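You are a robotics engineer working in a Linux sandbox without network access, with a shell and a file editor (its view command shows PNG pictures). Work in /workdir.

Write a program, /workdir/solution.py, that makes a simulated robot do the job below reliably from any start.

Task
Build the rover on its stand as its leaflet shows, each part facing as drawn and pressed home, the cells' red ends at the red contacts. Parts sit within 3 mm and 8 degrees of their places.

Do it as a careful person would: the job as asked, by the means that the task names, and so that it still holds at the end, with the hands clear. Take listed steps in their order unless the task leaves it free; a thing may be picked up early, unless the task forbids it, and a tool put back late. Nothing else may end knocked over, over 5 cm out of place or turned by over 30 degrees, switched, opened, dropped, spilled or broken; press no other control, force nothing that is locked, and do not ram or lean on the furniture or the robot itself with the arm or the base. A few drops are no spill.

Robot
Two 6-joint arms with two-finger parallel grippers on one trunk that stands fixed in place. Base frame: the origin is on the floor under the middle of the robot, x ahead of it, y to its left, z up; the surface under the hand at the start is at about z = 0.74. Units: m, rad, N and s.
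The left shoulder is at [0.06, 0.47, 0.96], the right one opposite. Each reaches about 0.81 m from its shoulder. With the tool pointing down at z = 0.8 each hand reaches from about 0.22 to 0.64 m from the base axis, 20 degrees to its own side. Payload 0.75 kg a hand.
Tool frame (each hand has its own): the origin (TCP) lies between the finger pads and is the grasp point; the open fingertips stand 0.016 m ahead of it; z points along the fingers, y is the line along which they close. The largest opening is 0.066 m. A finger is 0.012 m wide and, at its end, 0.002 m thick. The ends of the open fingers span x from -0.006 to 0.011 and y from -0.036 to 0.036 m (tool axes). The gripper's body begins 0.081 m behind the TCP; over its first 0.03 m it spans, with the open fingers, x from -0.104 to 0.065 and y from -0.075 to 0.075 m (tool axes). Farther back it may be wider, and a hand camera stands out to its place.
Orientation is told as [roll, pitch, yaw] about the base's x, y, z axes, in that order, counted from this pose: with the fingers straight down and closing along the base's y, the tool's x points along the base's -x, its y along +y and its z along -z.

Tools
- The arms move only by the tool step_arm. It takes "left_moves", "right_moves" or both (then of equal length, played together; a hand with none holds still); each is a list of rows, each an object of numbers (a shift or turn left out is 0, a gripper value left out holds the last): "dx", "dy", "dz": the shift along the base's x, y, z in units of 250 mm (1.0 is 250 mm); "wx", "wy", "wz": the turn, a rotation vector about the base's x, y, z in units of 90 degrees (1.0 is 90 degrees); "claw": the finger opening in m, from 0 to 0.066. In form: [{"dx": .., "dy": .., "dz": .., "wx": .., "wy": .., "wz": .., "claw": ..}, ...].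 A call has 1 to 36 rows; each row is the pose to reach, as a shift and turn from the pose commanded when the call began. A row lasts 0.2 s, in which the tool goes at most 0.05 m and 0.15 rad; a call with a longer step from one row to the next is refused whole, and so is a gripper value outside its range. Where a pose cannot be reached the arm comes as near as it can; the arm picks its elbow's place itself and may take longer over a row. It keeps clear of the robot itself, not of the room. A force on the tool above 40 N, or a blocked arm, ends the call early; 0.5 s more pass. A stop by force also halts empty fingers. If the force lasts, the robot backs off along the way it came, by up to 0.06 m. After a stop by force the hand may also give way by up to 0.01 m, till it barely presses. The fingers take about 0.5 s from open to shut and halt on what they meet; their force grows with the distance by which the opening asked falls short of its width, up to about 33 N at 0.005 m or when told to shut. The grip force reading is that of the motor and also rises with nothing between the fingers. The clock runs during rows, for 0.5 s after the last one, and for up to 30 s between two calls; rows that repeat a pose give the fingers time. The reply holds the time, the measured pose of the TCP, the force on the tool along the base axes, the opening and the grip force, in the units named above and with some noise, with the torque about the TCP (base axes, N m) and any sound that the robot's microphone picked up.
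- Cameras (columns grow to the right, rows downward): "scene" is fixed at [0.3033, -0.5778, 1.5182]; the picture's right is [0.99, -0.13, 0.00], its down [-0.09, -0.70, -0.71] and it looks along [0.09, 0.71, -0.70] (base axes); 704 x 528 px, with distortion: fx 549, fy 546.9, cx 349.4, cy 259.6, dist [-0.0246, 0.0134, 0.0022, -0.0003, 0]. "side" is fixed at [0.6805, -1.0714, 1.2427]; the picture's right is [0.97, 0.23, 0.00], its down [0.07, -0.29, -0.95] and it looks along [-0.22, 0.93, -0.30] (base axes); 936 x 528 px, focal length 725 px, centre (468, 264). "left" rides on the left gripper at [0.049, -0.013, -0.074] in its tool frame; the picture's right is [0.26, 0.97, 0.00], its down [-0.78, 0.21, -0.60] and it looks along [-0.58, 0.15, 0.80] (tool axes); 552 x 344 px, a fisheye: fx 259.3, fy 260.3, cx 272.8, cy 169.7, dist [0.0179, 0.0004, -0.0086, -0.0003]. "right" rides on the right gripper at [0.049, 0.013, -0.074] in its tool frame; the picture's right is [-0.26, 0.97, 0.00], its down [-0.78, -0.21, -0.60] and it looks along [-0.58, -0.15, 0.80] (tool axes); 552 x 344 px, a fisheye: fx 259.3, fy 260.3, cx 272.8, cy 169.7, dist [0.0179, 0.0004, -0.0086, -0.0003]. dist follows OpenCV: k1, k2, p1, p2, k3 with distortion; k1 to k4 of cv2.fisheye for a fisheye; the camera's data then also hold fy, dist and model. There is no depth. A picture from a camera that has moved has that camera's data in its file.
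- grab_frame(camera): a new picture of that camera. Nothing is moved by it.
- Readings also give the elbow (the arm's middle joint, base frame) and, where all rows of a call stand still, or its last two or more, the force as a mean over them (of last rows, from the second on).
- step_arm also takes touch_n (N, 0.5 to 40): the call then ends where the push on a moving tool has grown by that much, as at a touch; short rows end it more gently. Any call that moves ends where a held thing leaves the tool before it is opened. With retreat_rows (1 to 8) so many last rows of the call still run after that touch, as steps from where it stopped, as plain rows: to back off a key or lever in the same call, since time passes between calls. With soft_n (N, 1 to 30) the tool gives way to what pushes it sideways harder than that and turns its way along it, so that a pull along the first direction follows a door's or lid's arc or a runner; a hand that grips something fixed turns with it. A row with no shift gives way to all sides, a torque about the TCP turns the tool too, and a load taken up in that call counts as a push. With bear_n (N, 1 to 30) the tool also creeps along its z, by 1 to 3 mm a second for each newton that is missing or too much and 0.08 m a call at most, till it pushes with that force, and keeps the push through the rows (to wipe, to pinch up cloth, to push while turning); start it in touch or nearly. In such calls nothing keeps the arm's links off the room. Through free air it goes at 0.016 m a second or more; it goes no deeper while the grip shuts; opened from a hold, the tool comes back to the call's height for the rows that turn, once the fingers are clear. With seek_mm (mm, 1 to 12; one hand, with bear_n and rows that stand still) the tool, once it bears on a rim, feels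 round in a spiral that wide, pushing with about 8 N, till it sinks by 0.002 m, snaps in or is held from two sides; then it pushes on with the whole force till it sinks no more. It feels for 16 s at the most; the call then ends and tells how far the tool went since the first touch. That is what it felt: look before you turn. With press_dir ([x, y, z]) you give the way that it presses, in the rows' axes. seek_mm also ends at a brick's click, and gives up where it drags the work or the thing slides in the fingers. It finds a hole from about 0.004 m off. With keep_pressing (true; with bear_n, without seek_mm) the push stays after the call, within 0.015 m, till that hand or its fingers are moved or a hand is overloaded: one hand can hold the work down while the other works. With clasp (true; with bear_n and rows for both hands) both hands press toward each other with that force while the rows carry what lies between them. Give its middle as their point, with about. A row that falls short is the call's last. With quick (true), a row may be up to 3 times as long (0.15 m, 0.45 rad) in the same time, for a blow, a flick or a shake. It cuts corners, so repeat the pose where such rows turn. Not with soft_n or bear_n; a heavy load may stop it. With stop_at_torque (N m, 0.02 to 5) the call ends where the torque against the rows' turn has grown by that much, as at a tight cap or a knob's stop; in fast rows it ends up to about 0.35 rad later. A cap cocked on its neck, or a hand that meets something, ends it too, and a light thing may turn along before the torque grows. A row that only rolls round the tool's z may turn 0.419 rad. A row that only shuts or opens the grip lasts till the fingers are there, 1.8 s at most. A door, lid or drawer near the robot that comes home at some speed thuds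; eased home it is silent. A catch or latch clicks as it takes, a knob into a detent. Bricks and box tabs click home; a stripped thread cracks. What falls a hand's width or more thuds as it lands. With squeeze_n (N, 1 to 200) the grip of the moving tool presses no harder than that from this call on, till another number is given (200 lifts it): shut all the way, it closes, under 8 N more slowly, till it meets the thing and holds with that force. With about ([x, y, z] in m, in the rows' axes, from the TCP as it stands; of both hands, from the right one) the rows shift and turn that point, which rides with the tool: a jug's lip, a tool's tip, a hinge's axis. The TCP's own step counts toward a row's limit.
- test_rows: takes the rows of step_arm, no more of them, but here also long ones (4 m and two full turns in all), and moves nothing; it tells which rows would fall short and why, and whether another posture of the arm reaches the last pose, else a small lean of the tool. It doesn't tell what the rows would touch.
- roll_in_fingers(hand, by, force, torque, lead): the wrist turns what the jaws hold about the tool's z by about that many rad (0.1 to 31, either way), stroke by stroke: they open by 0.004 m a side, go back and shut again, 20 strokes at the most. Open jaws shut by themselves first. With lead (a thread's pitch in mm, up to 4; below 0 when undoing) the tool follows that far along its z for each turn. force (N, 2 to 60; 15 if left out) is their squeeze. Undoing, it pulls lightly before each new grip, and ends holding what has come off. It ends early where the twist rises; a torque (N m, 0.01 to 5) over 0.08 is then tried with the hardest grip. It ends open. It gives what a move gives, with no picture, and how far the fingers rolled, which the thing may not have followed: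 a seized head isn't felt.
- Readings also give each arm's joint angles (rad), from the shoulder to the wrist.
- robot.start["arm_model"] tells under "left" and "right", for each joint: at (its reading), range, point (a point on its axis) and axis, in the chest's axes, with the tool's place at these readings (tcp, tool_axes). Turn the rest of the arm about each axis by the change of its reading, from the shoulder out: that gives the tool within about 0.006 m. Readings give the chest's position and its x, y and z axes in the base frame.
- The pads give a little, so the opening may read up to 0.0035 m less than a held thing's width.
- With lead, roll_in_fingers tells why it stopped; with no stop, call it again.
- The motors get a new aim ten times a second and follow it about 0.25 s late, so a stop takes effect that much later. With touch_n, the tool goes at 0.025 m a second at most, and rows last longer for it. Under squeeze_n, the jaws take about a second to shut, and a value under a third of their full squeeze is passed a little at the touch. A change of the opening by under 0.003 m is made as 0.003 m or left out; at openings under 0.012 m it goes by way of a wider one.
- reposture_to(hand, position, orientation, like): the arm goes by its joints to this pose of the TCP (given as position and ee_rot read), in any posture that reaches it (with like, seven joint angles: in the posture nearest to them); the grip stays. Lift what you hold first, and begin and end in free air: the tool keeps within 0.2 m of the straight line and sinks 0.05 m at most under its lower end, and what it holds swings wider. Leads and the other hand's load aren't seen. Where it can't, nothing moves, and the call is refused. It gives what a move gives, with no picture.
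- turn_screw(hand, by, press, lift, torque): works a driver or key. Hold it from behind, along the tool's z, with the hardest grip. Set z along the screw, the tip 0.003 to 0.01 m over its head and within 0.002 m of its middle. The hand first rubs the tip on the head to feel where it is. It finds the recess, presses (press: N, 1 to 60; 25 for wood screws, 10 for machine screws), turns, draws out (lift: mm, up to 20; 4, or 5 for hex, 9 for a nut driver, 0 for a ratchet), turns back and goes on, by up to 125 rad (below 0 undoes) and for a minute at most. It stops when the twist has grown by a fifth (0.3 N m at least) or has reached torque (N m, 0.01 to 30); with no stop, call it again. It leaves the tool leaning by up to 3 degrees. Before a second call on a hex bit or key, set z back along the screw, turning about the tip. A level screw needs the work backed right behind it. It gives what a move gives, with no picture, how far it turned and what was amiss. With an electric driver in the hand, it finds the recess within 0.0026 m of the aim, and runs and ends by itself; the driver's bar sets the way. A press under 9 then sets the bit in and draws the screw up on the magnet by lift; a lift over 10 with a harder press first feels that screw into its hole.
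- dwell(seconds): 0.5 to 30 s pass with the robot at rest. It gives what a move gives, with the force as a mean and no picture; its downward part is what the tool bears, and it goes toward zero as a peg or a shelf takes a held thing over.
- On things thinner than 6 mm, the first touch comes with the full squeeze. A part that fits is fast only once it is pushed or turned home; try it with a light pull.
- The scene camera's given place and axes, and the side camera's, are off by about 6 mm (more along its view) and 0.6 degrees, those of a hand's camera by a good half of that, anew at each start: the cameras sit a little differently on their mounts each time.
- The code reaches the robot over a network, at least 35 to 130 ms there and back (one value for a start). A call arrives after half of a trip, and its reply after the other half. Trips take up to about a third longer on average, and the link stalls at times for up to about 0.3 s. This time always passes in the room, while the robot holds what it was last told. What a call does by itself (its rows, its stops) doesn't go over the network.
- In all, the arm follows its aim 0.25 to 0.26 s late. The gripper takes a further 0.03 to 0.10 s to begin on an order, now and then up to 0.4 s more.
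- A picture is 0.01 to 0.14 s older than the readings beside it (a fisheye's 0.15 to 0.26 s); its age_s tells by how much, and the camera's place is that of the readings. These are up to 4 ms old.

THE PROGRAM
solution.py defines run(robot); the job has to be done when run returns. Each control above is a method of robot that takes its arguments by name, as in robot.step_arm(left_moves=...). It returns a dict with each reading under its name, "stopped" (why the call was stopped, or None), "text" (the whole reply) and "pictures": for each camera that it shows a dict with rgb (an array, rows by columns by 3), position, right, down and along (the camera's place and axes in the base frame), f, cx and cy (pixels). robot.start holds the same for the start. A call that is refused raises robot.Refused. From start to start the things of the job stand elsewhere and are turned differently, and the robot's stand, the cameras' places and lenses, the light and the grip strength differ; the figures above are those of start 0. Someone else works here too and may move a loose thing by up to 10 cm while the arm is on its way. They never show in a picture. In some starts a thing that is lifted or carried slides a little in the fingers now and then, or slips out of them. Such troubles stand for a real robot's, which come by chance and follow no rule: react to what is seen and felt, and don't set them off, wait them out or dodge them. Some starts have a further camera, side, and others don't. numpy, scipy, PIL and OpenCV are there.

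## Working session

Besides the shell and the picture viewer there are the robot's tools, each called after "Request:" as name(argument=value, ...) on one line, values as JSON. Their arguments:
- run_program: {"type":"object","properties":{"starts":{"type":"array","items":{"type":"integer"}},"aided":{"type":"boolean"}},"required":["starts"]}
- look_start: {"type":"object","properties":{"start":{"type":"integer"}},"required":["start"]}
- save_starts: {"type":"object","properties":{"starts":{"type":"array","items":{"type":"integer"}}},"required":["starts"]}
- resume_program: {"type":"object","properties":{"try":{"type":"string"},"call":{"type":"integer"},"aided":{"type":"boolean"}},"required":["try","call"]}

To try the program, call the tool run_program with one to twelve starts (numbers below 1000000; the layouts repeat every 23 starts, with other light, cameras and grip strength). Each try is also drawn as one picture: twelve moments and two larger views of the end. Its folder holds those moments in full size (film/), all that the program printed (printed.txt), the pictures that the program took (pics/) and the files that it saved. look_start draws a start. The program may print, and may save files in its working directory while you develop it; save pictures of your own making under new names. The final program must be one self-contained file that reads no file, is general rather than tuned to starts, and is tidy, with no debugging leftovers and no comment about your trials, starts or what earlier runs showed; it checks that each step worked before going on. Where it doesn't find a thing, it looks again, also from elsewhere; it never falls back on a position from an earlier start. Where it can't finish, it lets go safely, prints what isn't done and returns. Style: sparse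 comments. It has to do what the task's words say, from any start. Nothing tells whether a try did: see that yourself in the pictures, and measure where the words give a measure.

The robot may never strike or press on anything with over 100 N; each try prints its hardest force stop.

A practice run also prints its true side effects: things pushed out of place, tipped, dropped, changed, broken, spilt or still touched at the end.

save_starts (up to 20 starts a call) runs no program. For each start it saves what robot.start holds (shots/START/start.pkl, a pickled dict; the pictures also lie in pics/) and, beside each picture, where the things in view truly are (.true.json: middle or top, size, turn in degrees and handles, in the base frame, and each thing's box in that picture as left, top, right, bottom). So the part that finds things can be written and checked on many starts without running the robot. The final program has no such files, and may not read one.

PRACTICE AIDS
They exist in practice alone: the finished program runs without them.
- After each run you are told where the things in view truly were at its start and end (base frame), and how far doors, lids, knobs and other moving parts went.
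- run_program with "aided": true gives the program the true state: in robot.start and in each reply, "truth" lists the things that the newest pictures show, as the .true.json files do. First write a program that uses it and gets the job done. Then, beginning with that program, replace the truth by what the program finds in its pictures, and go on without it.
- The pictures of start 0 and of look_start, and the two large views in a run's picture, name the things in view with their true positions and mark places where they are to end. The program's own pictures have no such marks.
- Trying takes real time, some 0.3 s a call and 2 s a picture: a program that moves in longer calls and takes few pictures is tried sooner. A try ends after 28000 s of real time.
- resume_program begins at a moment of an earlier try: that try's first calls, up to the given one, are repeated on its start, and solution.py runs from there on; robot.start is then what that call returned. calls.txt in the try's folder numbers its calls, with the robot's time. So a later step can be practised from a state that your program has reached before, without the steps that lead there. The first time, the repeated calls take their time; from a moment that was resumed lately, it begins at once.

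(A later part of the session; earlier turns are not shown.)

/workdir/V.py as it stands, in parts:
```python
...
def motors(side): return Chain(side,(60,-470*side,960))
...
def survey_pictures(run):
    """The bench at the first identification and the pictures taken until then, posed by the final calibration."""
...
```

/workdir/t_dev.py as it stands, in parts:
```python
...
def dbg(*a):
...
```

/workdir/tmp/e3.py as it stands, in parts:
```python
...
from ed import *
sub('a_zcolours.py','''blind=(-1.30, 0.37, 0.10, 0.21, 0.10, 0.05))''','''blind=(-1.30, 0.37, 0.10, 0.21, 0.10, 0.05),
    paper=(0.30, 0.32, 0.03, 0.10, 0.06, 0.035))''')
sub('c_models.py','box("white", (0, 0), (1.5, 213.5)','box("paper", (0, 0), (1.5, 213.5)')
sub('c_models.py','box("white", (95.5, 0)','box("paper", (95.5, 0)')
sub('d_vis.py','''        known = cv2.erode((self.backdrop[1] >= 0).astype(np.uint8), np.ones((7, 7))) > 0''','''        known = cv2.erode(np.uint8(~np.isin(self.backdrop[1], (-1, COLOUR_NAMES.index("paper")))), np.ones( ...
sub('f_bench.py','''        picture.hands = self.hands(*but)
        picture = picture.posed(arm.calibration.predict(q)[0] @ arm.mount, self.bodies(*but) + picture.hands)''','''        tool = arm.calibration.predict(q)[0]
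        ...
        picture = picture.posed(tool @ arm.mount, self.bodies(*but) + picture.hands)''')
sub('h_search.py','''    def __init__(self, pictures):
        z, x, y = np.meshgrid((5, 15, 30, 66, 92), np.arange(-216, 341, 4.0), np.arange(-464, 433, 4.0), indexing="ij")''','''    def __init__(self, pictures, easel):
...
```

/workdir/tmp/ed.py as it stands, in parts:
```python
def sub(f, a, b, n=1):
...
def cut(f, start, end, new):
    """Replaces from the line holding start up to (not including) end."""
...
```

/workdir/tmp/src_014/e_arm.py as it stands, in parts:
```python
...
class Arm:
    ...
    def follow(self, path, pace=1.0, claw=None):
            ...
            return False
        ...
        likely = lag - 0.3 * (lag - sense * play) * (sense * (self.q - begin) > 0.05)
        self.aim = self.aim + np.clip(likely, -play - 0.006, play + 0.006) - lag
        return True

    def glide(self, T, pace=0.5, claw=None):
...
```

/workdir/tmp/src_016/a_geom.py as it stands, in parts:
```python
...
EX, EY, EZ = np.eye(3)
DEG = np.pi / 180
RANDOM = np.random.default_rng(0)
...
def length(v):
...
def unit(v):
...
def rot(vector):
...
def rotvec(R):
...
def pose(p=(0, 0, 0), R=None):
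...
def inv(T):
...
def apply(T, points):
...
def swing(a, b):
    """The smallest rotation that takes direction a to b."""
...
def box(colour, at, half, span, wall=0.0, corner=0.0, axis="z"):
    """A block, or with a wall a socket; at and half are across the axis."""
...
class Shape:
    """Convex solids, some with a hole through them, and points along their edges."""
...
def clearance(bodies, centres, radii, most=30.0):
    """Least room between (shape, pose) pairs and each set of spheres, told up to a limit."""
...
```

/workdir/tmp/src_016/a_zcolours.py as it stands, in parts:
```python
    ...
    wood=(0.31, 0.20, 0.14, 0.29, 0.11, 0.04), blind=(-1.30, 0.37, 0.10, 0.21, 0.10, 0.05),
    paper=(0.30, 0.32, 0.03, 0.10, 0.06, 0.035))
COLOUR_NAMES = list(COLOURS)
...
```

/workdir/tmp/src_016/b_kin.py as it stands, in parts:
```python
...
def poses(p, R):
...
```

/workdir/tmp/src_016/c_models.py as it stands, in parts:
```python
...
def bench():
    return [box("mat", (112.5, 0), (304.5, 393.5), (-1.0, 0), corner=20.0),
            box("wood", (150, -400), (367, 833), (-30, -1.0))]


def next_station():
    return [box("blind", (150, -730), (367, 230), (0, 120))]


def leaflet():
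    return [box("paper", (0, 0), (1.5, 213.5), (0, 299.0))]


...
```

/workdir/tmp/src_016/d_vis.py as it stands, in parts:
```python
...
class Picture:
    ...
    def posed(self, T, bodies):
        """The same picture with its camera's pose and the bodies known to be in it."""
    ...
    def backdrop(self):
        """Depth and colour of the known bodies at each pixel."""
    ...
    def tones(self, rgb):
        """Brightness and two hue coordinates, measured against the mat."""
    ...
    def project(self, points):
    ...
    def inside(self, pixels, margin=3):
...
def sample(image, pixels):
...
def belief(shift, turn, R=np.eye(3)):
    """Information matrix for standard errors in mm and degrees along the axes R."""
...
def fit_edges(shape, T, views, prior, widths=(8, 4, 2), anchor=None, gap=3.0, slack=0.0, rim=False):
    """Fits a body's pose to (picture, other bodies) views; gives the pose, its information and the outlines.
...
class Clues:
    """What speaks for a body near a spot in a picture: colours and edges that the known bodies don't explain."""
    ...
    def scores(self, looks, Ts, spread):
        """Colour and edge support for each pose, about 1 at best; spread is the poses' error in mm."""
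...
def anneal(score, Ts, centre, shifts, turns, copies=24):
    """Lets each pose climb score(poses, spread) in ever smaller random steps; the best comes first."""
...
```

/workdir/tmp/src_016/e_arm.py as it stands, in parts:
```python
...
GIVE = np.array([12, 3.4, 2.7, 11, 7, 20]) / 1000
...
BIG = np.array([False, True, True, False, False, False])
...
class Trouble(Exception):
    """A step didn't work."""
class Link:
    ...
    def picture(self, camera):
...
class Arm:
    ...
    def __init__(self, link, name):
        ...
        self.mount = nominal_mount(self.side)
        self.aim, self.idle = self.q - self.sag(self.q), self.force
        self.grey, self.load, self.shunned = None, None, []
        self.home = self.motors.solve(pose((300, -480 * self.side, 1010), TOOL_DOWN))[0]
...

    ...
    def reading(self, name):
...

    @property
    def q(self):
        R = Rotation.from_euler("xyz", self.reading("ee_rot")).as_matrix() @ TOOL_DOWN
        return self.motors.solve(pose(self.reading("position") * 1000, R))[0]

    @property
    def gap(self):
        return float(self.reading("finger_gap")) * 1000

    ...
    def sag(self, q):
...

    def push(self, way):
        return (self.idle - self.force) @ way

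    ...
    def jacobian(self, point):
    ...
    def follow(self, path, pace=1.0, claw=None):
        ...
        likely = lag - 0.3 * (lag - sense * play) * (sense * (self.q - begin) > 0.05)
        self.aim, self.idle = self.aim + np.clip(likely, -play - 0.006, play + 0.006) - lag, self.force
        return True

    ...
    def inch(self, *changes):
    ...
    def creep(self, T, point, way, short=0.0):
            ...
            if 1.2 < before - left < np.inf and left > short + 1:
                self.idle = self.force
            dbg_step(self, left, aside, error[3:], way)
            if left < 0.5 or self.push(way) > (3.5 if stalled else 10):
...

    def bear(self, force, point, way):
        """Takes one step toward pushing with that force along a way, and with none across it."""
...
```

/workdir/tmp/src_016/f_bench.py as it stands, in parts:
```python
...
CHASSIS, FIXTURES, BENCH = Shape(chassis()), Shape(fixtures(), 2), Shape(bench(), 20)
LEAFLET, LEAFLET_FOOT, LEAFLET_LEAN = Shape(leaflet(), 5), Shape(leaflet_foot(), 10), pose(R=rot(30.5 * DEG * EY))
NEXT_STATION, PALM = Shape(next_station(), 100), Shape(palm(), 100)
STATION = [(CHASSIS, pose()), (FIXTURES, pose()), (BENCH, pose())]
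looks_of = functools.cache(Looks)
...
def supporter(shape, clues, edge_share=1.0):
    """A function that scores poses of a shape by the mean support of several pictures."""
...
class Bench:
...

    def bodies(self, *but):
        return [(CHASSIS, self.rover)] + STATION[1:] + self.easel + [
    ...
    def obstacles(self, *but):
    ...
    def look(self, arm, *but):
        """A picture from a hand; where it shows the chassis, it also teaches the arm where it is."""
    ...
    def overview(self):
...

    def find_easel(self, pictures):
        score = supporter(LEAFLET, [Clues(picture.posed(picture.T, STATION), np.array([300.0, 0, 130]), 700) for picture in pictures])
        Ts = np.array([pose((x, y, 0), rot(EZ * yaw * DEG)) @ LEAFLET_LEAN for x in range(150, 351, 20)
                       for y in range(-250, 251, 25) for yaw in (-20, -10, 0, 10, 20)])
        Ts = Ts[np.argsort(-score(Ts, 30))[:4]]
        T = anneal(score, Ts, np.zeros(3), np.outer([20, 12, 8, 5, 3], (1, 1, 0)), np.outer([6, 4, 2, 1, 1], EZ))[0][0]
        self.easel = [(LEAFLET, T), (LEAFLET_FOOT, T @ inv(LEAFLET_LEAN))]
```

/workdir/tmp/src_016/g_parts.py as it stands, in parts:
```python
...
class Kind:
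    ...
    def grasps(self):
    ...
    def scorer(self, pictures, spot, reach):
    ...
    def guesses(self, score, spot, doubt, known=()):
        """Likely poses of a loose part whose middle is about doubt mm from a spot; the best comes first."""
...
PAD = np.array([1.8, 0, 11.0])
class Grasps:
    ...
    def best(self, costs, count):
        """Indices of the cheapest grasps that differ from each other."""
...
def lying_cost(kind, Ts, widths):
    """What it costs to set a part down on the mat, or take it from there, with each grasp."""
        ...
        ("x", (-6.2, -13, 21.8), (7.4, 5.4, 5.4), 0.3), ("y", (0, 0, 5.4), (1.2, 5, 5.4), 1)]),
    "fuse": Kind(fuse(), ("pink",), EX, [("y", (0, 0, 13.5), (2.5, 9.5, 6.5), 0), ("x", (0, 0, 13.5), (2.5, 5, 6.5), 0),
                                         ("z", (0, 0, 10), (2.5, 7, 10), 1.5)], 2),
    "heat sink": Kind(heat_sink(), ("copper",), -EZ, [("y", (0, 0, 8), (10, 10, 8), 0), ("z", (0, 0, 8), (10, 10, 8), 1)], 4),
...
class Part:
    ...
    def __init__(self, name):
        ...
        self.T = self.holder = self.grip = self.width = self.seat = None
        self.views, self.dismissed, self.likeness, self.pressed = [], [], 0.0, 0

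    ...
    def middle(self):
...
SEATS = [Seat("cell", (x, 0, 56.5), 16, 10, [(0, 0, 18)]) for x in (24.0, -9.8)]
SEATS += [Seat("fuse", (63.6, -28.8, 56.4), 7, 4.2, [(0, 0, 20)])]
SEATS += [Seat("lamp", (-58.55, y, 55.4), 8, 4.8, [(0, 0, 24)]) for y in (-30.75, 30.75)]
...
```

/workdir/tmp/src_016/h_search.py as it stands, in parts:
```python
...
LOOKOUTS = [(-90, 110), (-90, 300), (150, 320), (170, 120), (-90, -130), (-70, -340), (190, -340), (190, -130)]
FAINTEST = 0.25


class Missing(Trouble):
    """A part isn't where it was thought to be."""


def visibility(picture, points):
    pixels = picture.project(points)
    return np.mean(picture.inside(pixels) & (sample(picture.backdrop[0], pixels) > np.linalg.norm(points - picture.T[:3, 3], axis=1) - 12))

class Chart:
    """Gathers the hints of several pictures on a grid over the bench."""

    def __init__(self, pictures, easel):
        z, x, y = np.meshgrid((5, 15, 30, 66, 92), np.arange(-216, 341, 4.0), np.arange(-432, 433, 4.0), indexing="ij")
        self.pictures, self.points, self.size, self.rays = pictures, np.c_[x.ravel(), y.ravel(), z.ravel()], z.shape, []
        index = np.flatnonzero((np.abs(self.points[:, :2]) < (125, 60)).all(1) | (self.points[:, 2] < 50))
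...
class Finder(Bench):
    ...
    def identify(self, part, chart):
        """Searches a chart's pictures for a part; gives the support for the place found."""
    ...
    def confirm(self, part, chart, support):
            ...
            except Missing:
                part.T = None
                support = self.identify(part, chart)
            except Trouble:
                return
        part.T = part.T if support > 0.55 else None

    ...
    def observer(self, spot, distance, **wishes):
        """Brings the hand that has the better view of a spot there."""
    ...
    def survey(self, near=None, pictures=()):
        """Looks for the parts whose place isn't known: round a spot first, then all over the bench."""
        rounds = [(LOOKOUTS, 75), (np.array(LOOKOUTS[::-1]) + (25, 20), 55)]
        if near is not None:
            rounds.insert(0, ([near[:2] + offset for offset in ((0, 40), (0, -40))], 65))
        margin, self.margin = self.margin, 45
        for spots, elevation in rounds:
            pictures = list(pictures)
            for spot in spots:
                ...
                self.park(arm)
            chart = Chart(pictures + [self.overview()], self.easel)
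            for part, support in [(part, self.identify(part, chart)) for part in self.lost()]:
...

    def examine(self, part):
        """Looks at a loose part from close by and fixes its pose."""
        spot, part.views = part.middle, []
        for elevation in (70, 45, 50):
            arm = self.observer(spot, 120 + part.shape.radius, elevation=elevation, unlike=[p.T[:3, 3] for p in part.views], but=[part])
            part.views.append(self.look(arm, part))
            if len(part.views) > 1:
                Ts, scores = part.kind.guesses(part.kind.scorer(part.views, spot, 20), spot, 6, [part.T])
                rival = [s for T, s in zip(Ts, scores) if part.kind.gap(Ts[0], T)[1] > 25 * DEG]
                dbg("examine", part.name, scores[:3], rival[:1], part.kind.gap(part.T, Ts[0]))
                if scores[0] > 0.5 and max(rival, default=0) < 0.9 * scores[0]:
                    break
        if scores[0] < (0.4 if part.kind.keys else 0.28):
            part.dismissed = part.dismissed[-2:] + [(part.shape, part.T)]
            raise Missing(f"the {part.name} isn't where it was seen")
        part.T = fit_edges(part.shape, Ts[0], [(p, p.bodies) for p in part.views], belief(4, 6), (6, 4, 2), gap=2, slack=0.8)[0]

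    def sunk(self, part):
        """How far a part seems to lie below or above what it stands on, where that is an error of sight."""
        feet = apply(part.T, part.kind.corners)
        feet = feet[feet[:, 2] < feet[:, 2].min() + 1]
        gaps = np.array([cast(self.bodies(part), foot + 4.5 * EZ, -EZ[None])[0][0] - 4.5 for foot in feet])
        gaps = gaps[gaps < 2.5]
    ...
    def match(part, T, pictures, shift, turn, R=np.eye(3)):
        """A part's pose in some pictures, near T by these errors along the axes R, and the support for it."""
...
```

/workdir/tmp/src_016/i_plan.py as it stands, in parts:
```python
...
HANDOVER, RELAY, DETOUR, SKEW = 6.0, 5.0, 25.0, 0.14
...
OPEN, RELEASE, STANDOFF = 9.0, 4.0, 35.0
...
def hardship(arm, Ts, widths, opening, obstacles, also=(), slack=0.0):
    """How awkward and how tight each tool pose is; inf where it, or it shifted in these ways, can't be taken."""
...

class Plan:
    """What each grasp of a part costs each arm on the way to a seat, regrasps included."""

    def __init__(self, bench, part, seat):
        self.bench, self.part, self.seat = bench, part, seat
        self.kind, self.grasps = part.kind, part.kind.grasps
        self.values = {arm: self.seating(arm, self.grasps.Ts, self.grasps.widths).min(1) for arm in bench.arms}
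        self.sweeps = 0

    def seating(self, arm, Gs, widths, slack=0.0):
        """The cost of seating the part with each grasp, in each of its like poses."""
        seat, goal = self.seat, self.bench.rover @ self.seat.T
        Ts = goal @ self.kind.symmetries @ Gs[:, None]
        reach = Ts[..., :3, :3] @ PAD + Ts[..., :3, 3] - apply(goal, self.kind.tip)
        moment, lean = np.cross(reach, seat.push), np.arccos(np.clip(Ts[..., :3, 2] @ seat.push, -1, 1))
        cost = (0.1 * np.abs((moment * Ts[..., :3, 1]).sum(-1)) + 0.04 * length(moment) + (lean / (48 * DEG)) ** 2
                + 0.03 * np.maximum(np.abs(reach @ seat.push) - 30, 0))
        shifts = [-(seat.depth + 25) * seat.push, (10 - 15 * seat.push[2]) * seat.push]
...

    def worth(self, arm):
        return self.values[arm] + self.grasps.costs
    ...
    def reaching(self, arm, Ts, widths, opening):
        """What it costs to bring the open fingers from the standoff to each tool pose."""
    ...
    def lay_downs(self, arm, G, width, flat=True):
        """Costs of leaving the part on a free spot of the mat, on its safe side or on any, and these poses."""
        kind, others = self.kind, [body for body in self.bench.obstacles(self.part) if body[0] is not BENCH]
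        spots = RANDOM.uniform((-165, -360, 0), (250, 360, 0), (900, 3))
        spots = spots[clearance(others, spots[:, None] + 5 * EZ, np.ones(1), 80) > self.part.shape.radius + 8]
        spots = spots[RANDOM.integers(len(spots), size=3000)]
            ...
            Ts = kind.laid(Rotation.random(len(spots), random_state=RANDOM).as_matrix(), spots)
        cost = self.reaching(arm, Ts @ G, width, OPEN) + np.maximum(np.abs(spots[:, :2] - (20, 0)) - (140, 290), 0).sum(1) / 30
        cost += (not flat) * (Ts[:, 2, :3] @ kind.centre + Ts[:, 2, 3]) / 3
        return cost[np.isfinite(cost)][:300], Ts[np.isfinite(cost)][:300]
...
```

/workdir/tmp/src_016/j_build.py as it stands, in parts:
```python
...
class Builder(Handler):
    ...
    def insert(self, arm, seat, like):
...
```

View /workdir/tmp/a.png

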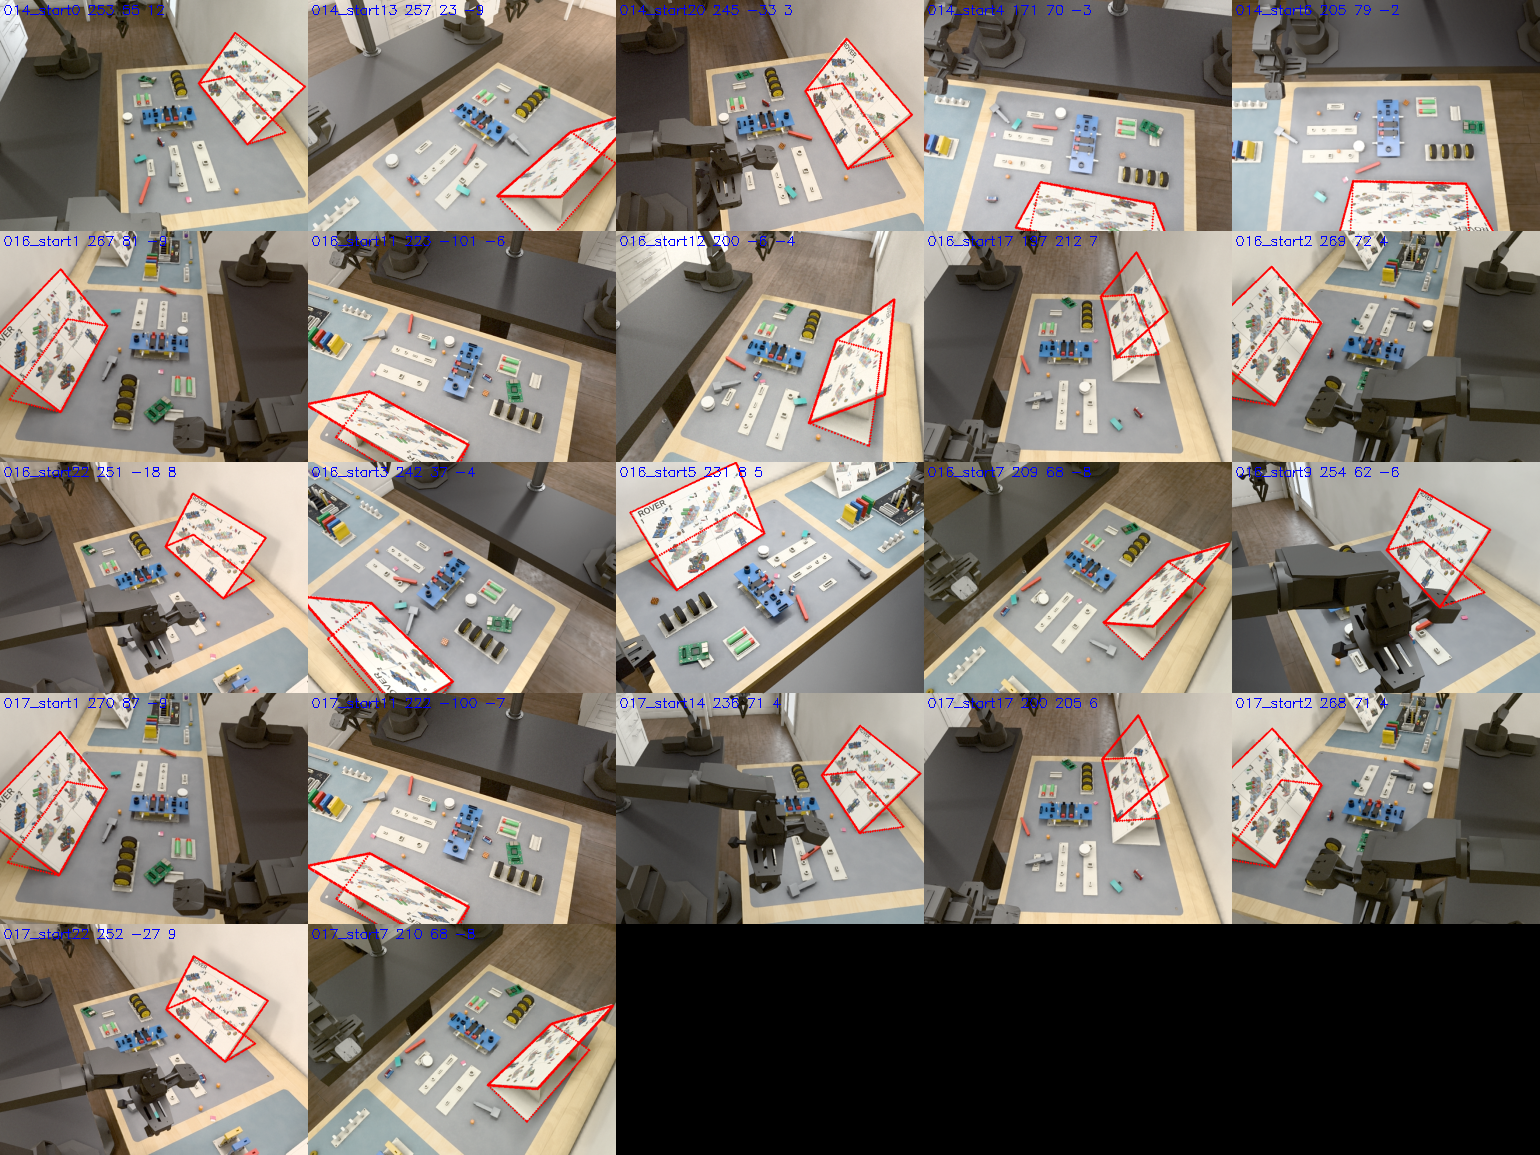

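```bash
cd /workdir && sed -n 110,125p V.py; cat > tmp/q11.py <<'E'
exec(open('/workdir/V.py').read())
for run in sys.argv[1:]:
    L,b,P=survey_pictures(run); pictures=P[:9]; t=time.time()
    clues=[Clues(picture.posed(picture.T, STATION), np.array([300.0, 0, 130]), 700) for picture in pictures]
    score = supporter(LEAFLET, clues)
    Ts = np.array([pose((x, y, 0), rot(EZ * yaw * DEG)) @ LEAFLET_LEAN for x in range(150, 351, 20) for y in range(-250, 251, 25) for yaw in (-20, -10, 0, 10, 20)])
    s=score(Ts,30).reshape(11,21,5); Ts=Ts.reshape(11,21,5,4,4); best=[Ts[:,k].reshape(-1,4,4)[s[:,k].argmax()] for k in range(21)]
    print(run,np.round(s.max((0,2)),2))
    R,S=anneal(score, np.array(best[::2]), np.zeros(3), np.outer([20, 12, 8, 5, 3], (1, 1, 0)), np.outer([6, 4, 2, 1, 1], EZ))
    for T,x in list(zip(R,S))[:7]: print('   ',T[:2,3],'%.2f'%x, np.mean([np.array(c.scores(looks_of(LEAFLET),T[None],3)).ravel() for c in clues],0))
    print(time.time()-t)
E
OMP_NUM_THREADS=1 python tmp/q11.py 016_start17 016_start7
```

```text
        p.hands=[x for g,t in zip(e['gap'],tools) for x in ((finger_shape(round(g) or -2),t),(PALM,t))]
        P.append(p.posed(b.scene_camera if k is None else tools[k]@b.arms[k].mount,b.bodies()+p.hands))
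    return L,b,P
def true_middles(L,name): return np.array([t['centre'] for t in truth0(L.n) if NAMES.get(t['name'])==name])*1000-L.c
016_start17 [-0.17 -0.17 -0.18 -0.19 -0.18 -0.13 -0.1  -0.05  0.04  0.13  0.2   0.24  0.32  0.44  0.49  0.49  0.46  0.47  0.53  0.5   0.45]
    [195.71 210.66] 0.49 [0.46 0.03]
    [195.75 208.67] 0.49 [0.46 0.03]
    [205.74 148.13] 0.42 [0.36 0.06]
    [203.62  95.02] 0.41 [0.28 0.13]
    [212.22  72.19] 0.31 [0.27 0.04]
    [201.8   27.79] 0.22 [0.18 0.03]
    [202.93 -19.39] 0.14 [0.09 0.05]
2.327868938446045
016_start7 [0.07 0.1  0.11 0.17 0.2  0.23 0.23 0.25 0.27 0.31 0.32 0.38 0.42 0.44 0.31 0.24 0.24 0.17 0.13 0.04 0.02]
    [213.    60.14] 0.38 [0.3  0.08]
    [211.76  66.3 ] 0.35 [0.25 0.11]
    [202.87  28.39] 0.32 [0.28 0.04]
    [196.77 -25.79] 0.29 [0.26 0.02]
    [189.38 -84.43] 0.24 [ 0.26 -0.01]
    [ 208.44 -137.7 ] 0.22 [ 0.27 -0.05]
    [ 213.26 -152.99] 0.19 [ 0.24 -0.05]
2.0973753929138184
```

```bash
cd /workdir && cat > tmp/e1.py <<'E'
exec(open('/workdir/tmp/ed.py').read())
sub('c_models.py','''def leaflet():''','''def back_wall():
    return [box("paper", (540, 0), (10, 1500), (-700, 900))]


def leaflet():''')
cut('f_bench.py','    def find_easel(self',None,'''    def find_easel(self, pictures):
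        known = STATION + [(Shape(back_wall(), 500), pose())]
        score = supporter(LEAFLET, [Clues(picture.posed(picture.T, known), np.array([300.0, 0, 130]), 700) for picture in pictures], 2.0)
        Ts = np.array([[pose((x, y, 0), rot(EZ * yaw * DEG)) @ LEAFLET_LEAN for x in range(150, 351, 20) for yaw in range(-18, 19, 6)]
                       for y in range(-250, 251, 25)])
        Ts = np.array([row[score(row, 30).argmax()] for row in Ts])
        for sizes, count in (((20, 14, 10), 10), ((8, 6, 5, 4, 3), 3)):
            Ts = Ts[np.argsort(-score(Ts, sizes[0]))[:count]]
            Ts = anneal(score, Ts, np.zeros(3), np.outer(sizes, (1, 1, 0)), np.outer(sizes, EZ) / 4)[0]
        self.easel = [(LEAFLET, Ts[0]), (LEAFLET_FOOT, Ts[0] @ inv(LEAFLET_LEAN))]
''')
E
python tmp/e1.py; cat > tmp/q11.py <<'E'
exec(open('/workdir/V.py').read())
for run in sys.argv[1:]:
    L,b,P=survey_pictures(run); t=time.time(); old=b.easel[1][1]; out=[]
    for k in range(2):
        b.find_easel(P[:9]); T=b.easel[1][1]; out.append(np.r_[T[:2,3],rotvec(T)[2]*57.3].round())
    print(run,np.r_[old[:2,3],rotvec(old)[2]*57.3].round(),*out,'%.1f'%(time.time()-t))
E
OMP_NUM_THREADS=1 python tmp/q11.py 016_start{17,7,1,11,12,2,22,3} & OMP_NUM_THREADS=1 python tmp/q11.py 016_start{5,9} 014_start{0,13,20,4,6} 017_start{14,17}; wait
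```

```text
016_start17 [197. 212.   7.] [203.  90.  -1.] [203.  89.  -1.] 4.1
016_start7 [209.  68.  -8.] [208.  70.  -9.] [208.  70.  -9.] 4.1
016_start1 [267.  81.  -9.] [271.  89. -10.] [271.  89. -10.] 3.5
016_start11 [ 223. -101.   -6.] [ 223. -101.   -6.] [ 223. -101.   -6.] 3.7
016_start12 [200.  -6.  -4.] [200.  -5.  -4.] [200.  -6.  -4.] 3.3
016_start2 [269.  72.   4.] [268.  72.   4.] [268.  72.   4.] 3.3
016_start22 [251. -18.   8.] [250. -17.   8.] [251. -17.   8.] 3.4
016_start3 [242.  37.  -4.] [240.  37.  -4.] [241.  39.  -4.] 3.1
016_start5 [231.   8.   5.] [231.   4.   6.] [230.   7.   6.] 4.2
016_start9 [254.  62.  -6.] [255.  70.  -8.] [255.  71.  -8.] 4.3
014_start0 [253.  55.  12.] [251.  55.  12.] [252.  54.  12.] 3.7
014_start13 [257.  23.  -9.] [256.  23.  -9.] [256.  24.  -9.] 3.6
014_start20 [245. -33.   3.] [244. -35.   4.] [244. -34.   4.] 3.0
014_start4 [171.  70.  -3.] [173.  70.  -3.] [171.  71.  -3.] 3.2
014_start6 [205.  79.  -2.] [203.  82.  -2.] [204.  81.  -2.] 3.4
017_start14 [236.  71.   4.] [236.  70.   3.] [237.  75.   2.] 3.4
017_start17 [200. 205.   6.] [203.  90.  -2.] [203.  88.  -1.] 3.2
```

```bash
cd /workdir && cat > tmp/q12.py <<'E'
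exec(open('/workdir/V.py').read())
A=[]
for run in ['016_start%d'%k for k in (1,2,3,5,7,11,12,22)]+['014_start6']:
    L,b,P=survey_pictures(run); out=[]; prof=[]
    for p in P:
        X=np.array([(x,y,0) for x in range(-170,200,10) for y in (-485,-495)],float); uv=p.project(X); ok=p.inside(uv,8)&(sample(p.backdrop[0],uv)>length(X-p.T[:3,3])-20)
        if ok.sum()>20: out.append(np.median(p.tones(sample(p.smooth,uv[ok])),0))
        X=np.array([[(x,y,0) for x in range(-170,200,10)] for y in range(-440,-500,-5)],float); uv=p.project(X.reshape(-1,3))
        if p.inside(uv,8).mean()>.9: prof.append(np.median(p.tones(sample(p.smooth,uv)).reshape(12,-1,3),1)[:,2])
    print(run,np.array(out).round(2).tolist()[:4], np.median(prof,0) if prof else ''); A+=out
print(np.median(A,0),np.std(A,0))
E
OMP_NUM_THREADS=1 python tmp/q12.py
```

```text
016_start1 [[0.14000000059604645, -0.10999999940395355, -0.07999999821186066], [0.10000000149011612, -0.10000000149011612, -0.07000000029802322], [0.27000001072883606, -0.07999999821186066, -0.05000000074505806], [-0.07999999821186066, -0.10000000149011612, -0.07000000029802322]] [ 0.26  0.22  0.12 -0.01 -0.07 -0.07 -0.07 -0.07 -0.07 -0.07 -0.07 -0.07]
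016_start2 [[0.12999999523162842, -0.10999999940395355, -0.07999999821186066], [0.07999999821186066, -0.10999999940395355, -0.07999999821186066], [-0.0, -0.10999999940395355, -0.07999999821186066], [0.07000000029802322, -0.10999999940395355, -0.07999999821186066]] [ 0.29  0.21  0.12  0.   -0.06 -0.08 -0.08 -0.08 -0.08 -0.08 -0.08 -0.07]
016_start3 [[0.11999999731779099, -0.10000000149011612, -0.07999999821186066], [0.17000000178813934, -0.09000000357627869, -0.05999999865889549], [0.10999999940395355, -0.10000000149011612, -0.07000000029802322], [0.18000000715255737, -0.10000000149011612, -0.07000000029802322]] [ 0.26  0.15 -0.02 -0.07 -0.07 -0.07 -0.07 -0.07 -0.07 -0.07 -0.07 -0.07]
016_start5 [[0.1599999964237213, -0.10000000149011612, -0.07000000029802322], [0.11999999731779099, -0.09000000357627869, -0.05000000074505806], [0.2199999988079071, -0.07999999821186066, -0.05000000074505806], [-0.009999999776482582, -0.09000000357627869, -0.07000000029802322]] [ 0.2   0.08 -0.05 -0.06 -0.06 -0.06 -0.06 -0.07 -0.07 -0.07 -0.07 -0.07]
016_start7 [[0.15000000596046448, -0.10000000149011612, -0.07000000029802322], [0.18000000715255737, -0.10999999940395355, -0.07999999821186066], [0.11999999731779099, -0.09000000357627869, -0.07000000029802322], [0.27000001072883606, -0.10000000149011612, -0.07999999821186066]] [ 0.22  0.14  0.06 -0.02 -0.05 -0.07 -0.07 -0.07 -0.07 -0.07 -0.07 -0.06]
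016_start11 [[0.1599999964237213, -0.10000000149011612, -0.07999999821186066], [0.11999999731779099, -0.10000000149011612, -0.07000000029802322], [0.11999999731779099, -0.09000000357627869, -0.07000000029802322], [0.18000000715255737, -0.07999999821186066, -0.05000000074505806]] [ 0.23  0.06 -0.07 -0.07 -0.07 -0.07 -0.07 -0.07 -0.07 -0.07 -0.07 -0.07]
016_start12 [[0.25, -0.10000000149011612, -0.07000000029802322], [0.18000000715255737, -0.10000000149011612, -0.09000000357627869], [0.029999999329447746, -0.10999999940395355, -0.07000000029802322], [0.15000000596046448, -0.10000000149011612, -0.07999999821186066]] [ 0.23  0.11 -0.07 -0.07 -0.07 -0.07 -0.07 -0.07 -0.06  0.    0.09  0.09]
016_start22 [[0.20999999344348907, -0.10000000149011612, -0.07000000029802322], [0.09000000357627869, -0.09000000357627869, -0.07000000029802322], [0.20999999344348907, -0.07999999821186066, -0.05000000074505806], [-0.07999999821186066, -0.09000000357627869, -0.07000000029802322]] [ 0.2   0.07 -0.01 -0.04 -0.06 -0.06 -0.06 -0.06 -0.06 -0.06 -0.06 -0.06]
014_start6 [[0.23000000417232513, -0.10000000149011612, -0.07000000029802322], [0.18000000715255737, -0.07999999821186066, -0.05999999865889549], [0.2199999988079071, -0.09000000357627869, -0.05999999865889549], [0.15000000596046448, -0.09000000357627869, -0.07000000029802322]] [ 0.22  0.03 -0.06 -0.07 -0.07 -0.07 -0.07 -0.07 -0.07 -0.07 -0.07 -0.07]
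[ 0.14 -0.1  -0.07] [0.08 0.01 0.01]
```

```bash
cd /workdir && cat > tmp/e2.py <<'E'
exec(open('/workdir/tmp/ed.py').read())
# ---- arms
sub('e_arm.py','''        self.aim, self.idle = self.q - self.sag(self.q), self.force
''','''        self.aim, self.idle, self.drag = self.q - self.sag(self.q), self.force, self.torques
''')
sub('e_arm.py','''    @property
    def tool(self):''','''    @property
    def torques(self):
        """What the motors give beyond the arm's weight."""
        J = self.motors.jacobian(self.q)
        return -(self.force @ J[:3] / 1000 + self.reading("torque") @ J[3:])

    @property
    def tool(self):''')
sub('e_arm.py','''    def push(self, way):
''','''    def tare(self):
        """Takes the present readings for friction alone."""
        self.idle, self.drag = self.force, self.torques

    def push(self, way):
''')
sub('e_arm.py','''        self.aim, self.idle = self.aim + np.clip(likely, -play - 0.006, play + 0.006) - lag, self.force
''','''        self.aim = self.aim + np.clip(likely, -play - 0.006, play + 0.006) - lag
        self.tare()
''')
sub('e_arm.py','''                self.idle = self.force
''','''                self.tare()
''')
cut('e_arm.py','    def bear(self',None,'''    def bear(self, force, point, way, rub=0.0, aside=0.0):
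        """Sets the motors to push along a way, and a little aside; a force of the size rub circles round that push."""
        J, across = self.jacobian(point)[:3] / 1000, swing(EZ, way)[:, :2].T
        change = GIVE * ((force * way + aside) @ J + (force > 0) * BIG * self.drag - self.torques)
        ramp = np.linspace(0, 1, 3 + int(np.abs(change).max() / 0.04))[1:, None]
        angles = np.arange(12 if rub else 0) * 40 * DEG + RANDOM.uniform(0, 7)
        self.inch(*ramp * change, *change + GIVE * (rub * np.c_[np.cos(angles), np.sin(angles)] @ across @ J), change)

    def ease(self, point, way):
        for _ in range(3):
            if self.push(way) < 2.5:
                break
            self.bear(0, point, way)
''')
# ---- models
sub('a_zcolours.py','''    paper=(0.30, 0.32, 0.03, 0.10, 0.06, 0.035))''','''    paper=(0.30, 0.32, 0.03, 0.10, 0.06, 0.035), slate=(0.12, 0.22, -0.10, -0.07, 0.04, 0.03))''')
sub('c_models.py','''            box("wood", (150, -400)''','''            box("slate", (112.5, -846), (304.5, 393.5), (-1.0, 0), corner=20.0),
            box("wood", (150, -400)''')
sub('c_models.py','''(367, 230), (0, 120))]''','''(367, 230), (0, 120)), box("blind", (360, -750), (160, 220), (120, 280))]''')
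sub('g_parts.py','''("x", (0, 0, 13.5), (2.5, 5, 6.5), 0),
                                         ("z", (0, 0, 10), (2.5, 7, 10), 1.5)], 2),''','''("x", (0, 0, 13.5), (2.5, 5, 6.5), 0)], 2),''')
sub('g_parts.py','(63.6, -28.8, 56.4)','(63.8, -28.8, 56.2)')
# ---- search
sub('h_search.py','''    """A part isn't where it was thought to be."""
''','''    """A part isn't where it was thought to be."""

    def __init__(self, part, why):
        super().__init__(f"the {part.name} {why}")
        self.part = part
''')
sub('h_search.py','''    """Gathers the hints of several pictures on a grid over the bench."""

    def __init__(self, pictures, easel):
        z, x, y = np.meshgrid((5, 15, 30, 66, 92), np.arange(-216, 341, 4.0), np.arange(-432, 433, 4.0), indexing="ij")
''','''    """Gathers the hints of several pictures on a grid between two corners of the bench."""

    def __init__(self, pictures, easel, corners):
        z, x, y = np.meshgrid((5, 15, 30, 66, 92), *(np.arange(low, high, 4.0) for low, high in zip(*corners)), indexing="ij")
''')
sub('h_search.py','''FAINTEST = 0.25
''','''MAT, TABLE = np.array([(-216, -452), (312, 433)]), np.array([(-216, -560), (400, 433)])
FAINTEST = 0.25
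''')
sub('h_search.py','''        rounds = [(LOOKOUTS, 75), (np.array(LOOKOUTS[::-1]) + (25, 20), 55)]
        if near is not None:
            rounds.insert(0, ([near[:2] + offset for offset in ((0, 40), (0, -40))], 65))
        margin, self.margin = self.margin, 45
        for spots, elevation in rounds:
''','''        rounds = [(LOOKOUTS, 75, MAT), (np.array(LOOKOUTS[::-1]) * 1.1 + (15, 0), 55, TABLE)]
        if near is not None:
            near = np.clip(near[:2], *MAT)
            rounds.insert(0, (near + np.outer((-1, 1), (0, 40)), 65, np.clip(near + np.outer((-1, 1), (180, 180)), *TABLE)))
        margin, self.margin = self.margin, 45
        for spots, elevation, corners in rounds:
''')
sub('h_search.py','''Chart(pictures + [self.overview()], self.easel)''','''Chart(pictures + [self.overview()], self.easel, corners)''')
sub('h_search.py','''                part.T = None
                support = self.identify(part, chart)
            except Trouble:
                return
''','''                part.T = None
                support = self.identify(part, chart)
''')
cut('h_search.py','    def examine(self','    def sunk(','''    def examine(self, part):
        """Looks at a loose part from close by and fixes its pose."""
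        spot, views, scores = part.middle, [], [0]
        for elevation in (70, 45, 50):
            try:
                arm = self.observer(spot, 120 + part.shape.radius, elevation=elevation, unlike=[p.T[:3, 3] for p in views], but=[part])
            except Trouble:
                continue
            views.append(self.look(arm, part))
            if elevation < 70:
                Ts, scores = part.kind.guesses(part.kind.scorer(views, spot, 20), spot, 6, [part.T])
                rival = [s for T, s in zip(Ts, scores) if part.kind.gap(Ts[0], T)[1] > 25 * DEG]
                dbg("examine", part.name, scores[:3], rival[:1], part.kind.gap(part.T, Ts[0]))
                if scores[0] > 0.5 and max(rival, default=0) < 0.9 * scores[0]:
                    break
        if scores[0] < (0.4 if part.kind.keys else 0.28):
            part.dismissed = part.dismissed[-2:] + [(part.shape, part.T)]
            raise Missing(part, "isn't where it was seen")
        part.T = fit_edges(part.shape, Ts[0], [(p, p.bodies) for p in views], belief(4, 6), (6, 4, 2), gap=2, slack=0.8)[0]
        self.walls[0] = NEXT_STATION, pose(min(part.middle[1] + 450, 0) * EY)

''')
sub('g_parts.py','self.views, self.dismissed, self.likeness, self.pressed = [], [], 0.0, 0','self.dismissed, self.likeness, self.pressed = [], 0.0, 0')
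sub('f_bench.py','''    def bodies(self, *but):''','''    def remoteness(self, spots):
        return np.min([length((spots - arm.chain.shoulder)[..., :2]) for arm in self.arms], 0)

    def bodies(self, *but):''')
# ---- plans
cut('i_plan.py','class Plan:','    def worth(','''class Plan:
    """What each grasp of a part costs each arm on the way to its goal, regrasps included.

    The goal is one of several poses of the part; in this plain plan, any place on the mat."""

    def __init__(self, bench, part):
        self.bench, self.part, self.kind, self.grasps, self.sweeps = bench, part, part.kind, part.kind.grasps, 0
        self.values = {arm: self.ending(arm, self.grasps.Ts, self.grasps.widths).min(1) for arm in bench.arms}

    def ending(self, arm, Gs, widths, slack=0.0):
        """The cost of bringing the part to each of its goals with each grasp."""
        return np.minimum(lying_cost(self.kind, Gs, widths), RELAY)[:, None]

    def things(self, *but):
        return [body for body in self.bench.obstacles(self.part, *but) if body[0] is not BENCH]

''')
sub('i_plan.py','''        kind, others = self.kind, [body for body in self.bench.obstacles(self.part) if body[0] is not BENCH]
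        spots = RANDOM.uniform((-165, -360, 0), (250, 360, 0), (900, 3))
        spots = spots[clearance(others, spots''','''        kind, spots = self.kind, RANDOM.uniform((-165, -360, 0), (250, 360, 0), (900, 3))
        spots = spots[clearance(self.things(), spots''')
sub('i_plan.py','''        cost = self.reaching(arm, Ts @ G, width, OPEN) + np.maximum(np.abs(spots[:, :2] - (20, 0)) - (140, 290), 0).sum(1) / 30
        cost += (not flat)''','''        lifts = RANDOM.choice((0, 2.5), len(Ts))
        cost = lifts / 2 + self.reaching(arm, poses(Ts[:, :3, 3] + np.outer(lifts, EZ), Ts[:, :3, :3]) @ G, width, OPEN)
        cost += np.maximum(np.abs(spots[:, :2] - (20, 0)) - (140, 290), 0).sum(1) / 30 + np.maximum(self.bench.remoteness(spots) - 570, 0) / 30
        cost += (not flat)''')
open('/workdir/src/i_plan.py','a').write('''

class Seating(Plan):
    """The goals are the part's like poses in its seat."""

    def __init__(self, bench, part, seat):
        self.seat, self.goals = seat, part.kind.symmetries
        super().__init__(bench, part)

    def ending(self, arm, Gs, widths, slack=0.0):
        seat, goal = self.seat, self.bench.rover @ self.seat.T
        Ts = goal @ self.goals @ Gs[:, None]
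        reach = Ts[..., :3, :3] @ PAD + Ts[..., :3, 3] - apply(goal, self.kind.tip)
        moment, lean = np.cross(reach, seat.push), np.arccos(np.clip(Ts[..., :3, 2] @ seat.push, -1, 1))
        cost = (0.1 * np.abs((moment * Ts[..., :3, 1]).sum(-1)) + 0.04 * length(moment) + (lean / (48 * DEG)) ** 2
                + 0.03 * np.maximum(np.abs(reach @ seat.push) - 30, 0))
        shifts = [-(seat.depth + 25) * seat.push, (10 - 15 * seat.push[2]) * seat.push]
        return cost + hardship(arm, Ts, widths[:, None], RELEASE, self.bench.obstacles(self.part), shifts, slack + self.bench.leeway / 2)


class Raking(Plan):
    """The goals are strokes in which a long part, stood on end, pushes another one to where it is easier to take."""

    def __init__(self, bench, stick, part):
        self.bench, self.part, strokes = bench, stick, []
        things, skin, centre = self.things(part), apply(part.T, part.skin), apply(part.T, part.kind.centre) * (1, 1, 0)
        axis = np.eye(3)[stick.shape.half.argmax()]
        for angle, distance in itertools.product(np.arange(24) * 15 * DEG, (35, 60, 90)):
            heading = rot(angle * EZ)
            way, end = heading[:, 0], centre + distance * heading[:, 0]
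            room = clearance(things, skin + np.arange(distance, 14, -10)[:, None, None] * way, np.ones(len(skin)), 40)
            if room.min() < 0 or (np.abs(end[:2] - (50, 0)) > (220, 390)).any():
                continue
            cost = max(bench.remoteness(end) - 580, 0) / 15 + 40 / (room[0] + 5)
            behind = ((centre - skin) @ way).max() + 9
            for foot, spin, tilt in itertools.product((-axis, axis), range(4), (0, 25)):
                R = rot(-tilt * DEG * EY) @ heading @ rot(spin * np.pi / 2 * EZ) @ swing(foot, -EZ)
                points = stick.shape.points @ R.T
                sole = points[points[:, 2] < points[:, 2].min() + 8]
                sides = sole @ heading[:, 1]
                T = pose(centre - (behind + (sole @ way).max()) * way - (sides.min() + sides.max()) / 2 * heading[:, 1] - sole[:, 2].min() * EZ, R)
                strokes.append((cost + 15 / np.ptp(sides) + tilt / 25, T, (behind + distance - ((centre - skin) @ way).max()) * way))
        self.goals, self.costs = [], []
        for cost, T, way in sorted(strokes, key=lambda stroke: stroke[0] + 2 * RANDOM.random()):
            path = apply(T, stick.skin) + np.linspace(0, 1, 8)[:, None, None] * way
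            alike = sum(unit(way) @ unit(other) > 0.9 for _, other in self.goals)
            if len(self.goals) < 48 and alike < 16 and clearance(things, path, np.ones(len(stick.skin)), 8).min() > 5:
                self.goals.append((T, way))
                self.costs.append(cost)
        if not self.goals:
            raise Trouble(f"the {part.name} can't be raked in")
        super().__init__(bench, stick)

    def ending(self, arm, Gs, widths, slack=0.0):
        starts, ways = map(np.array, zip(*self.goals))
        cost = np.tile(self.costs, (len(Gs), 1))
        for share in (0, 1, 0.5):
            g, k = np.nonzero(np.isfinite(cost))
            Ts = poses(starts[k, :3, 3] + share * ways[k], starts[k, :3, :3]) @ Gs[g]
            cost[g, k] += hardship(arm, Ts, widths[g], 0, self.bench.obstacles(self.part), [35 * EZ], slack - 3) / 2
        return cost
''')
E
python tmp/e2.py; grep -h "after" runs/016_start*/dbg.txt | sed -E 's/ +/ /g' | cut -d' ' -f5- | awk '{print}' | python -c "
import sys,re,collections,numpy as np
D=collections.defaultdict(list)
for l in sys.stdin:
    m=re.match(r'(?:after )?(.*) (True|False) (\d) (\S+) \[(.*?)\] (\S+)',l)
    if m and m[2]=='True': D[m[1]].append([float(m[4]),np.linalg.norm([float(x) for x in m[5].split()]),float(m[6]),int(m[3])])
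for k,v in D.items(): v=np.array(v); print(k,len(v),'score',np.sort(v[:,0])[:4],'shift',np.sort(v[:,1])[-3:].round(1),'turn',np.sort(v[:,2])[-3:],'single',(v[:,3]==1).sum())
"
```

```text
cell 22 score [0.9  0.9  0.95 0.95] shift [1.5 1.5 1.9] turn [3.1 3.4 3.4] single 0
heat sink 9 score [0.71 0.78 0.9  0.96] shift [0.5 0.5 1.2] turn [0.9 0.9 1.2] single 0
motor board 9 score [0.83 0.83 0.86 0.9 ] shift [0.9 0.9 1.6] turn [0.6 1.2 1.4] single 0
scanner 9 score [0.2  0.37 0.38 0.49] shift [0.6 1.5 1.5] turn [1.  1.4 2.6] single 6
bumper 9 score [0.6  0.6  1.26 1.31] shift [1.5 1.5 2.1] turn [2.8 3.8 7.8] single 0
fuse 7 score [0.61 0.84 0.85 0.86] shift [0.9 1.2 1.3] turn [1.4 2.  2.8] single 0
lamp 17 score [0.71 0.73 0.74 0.77] shift [0.5 0.7 0.7] turn [1.  1.1 1.6] single 0
computer 9 score [1.18 1.27 1.28 1.29] shift [0.5 0.7 0.8] turn [0.3 0.4 0.4] single 0
range sensor 6 score [-0.01  0.35  0.71  0.95] shift [0.8 0.9 1.3] turn [1.  2.2 5.4] single 1
mast 8 score [0.38 0.4  0.45 0.51] shift [1.6 2.5 4.4] turn [2.2 2.7 6. ] single 0
wheel 33 score [0.62 0.67 0.7  0.78] shift [0.7 0.8 1. ] turn [1. 1. 2.] single 7
```

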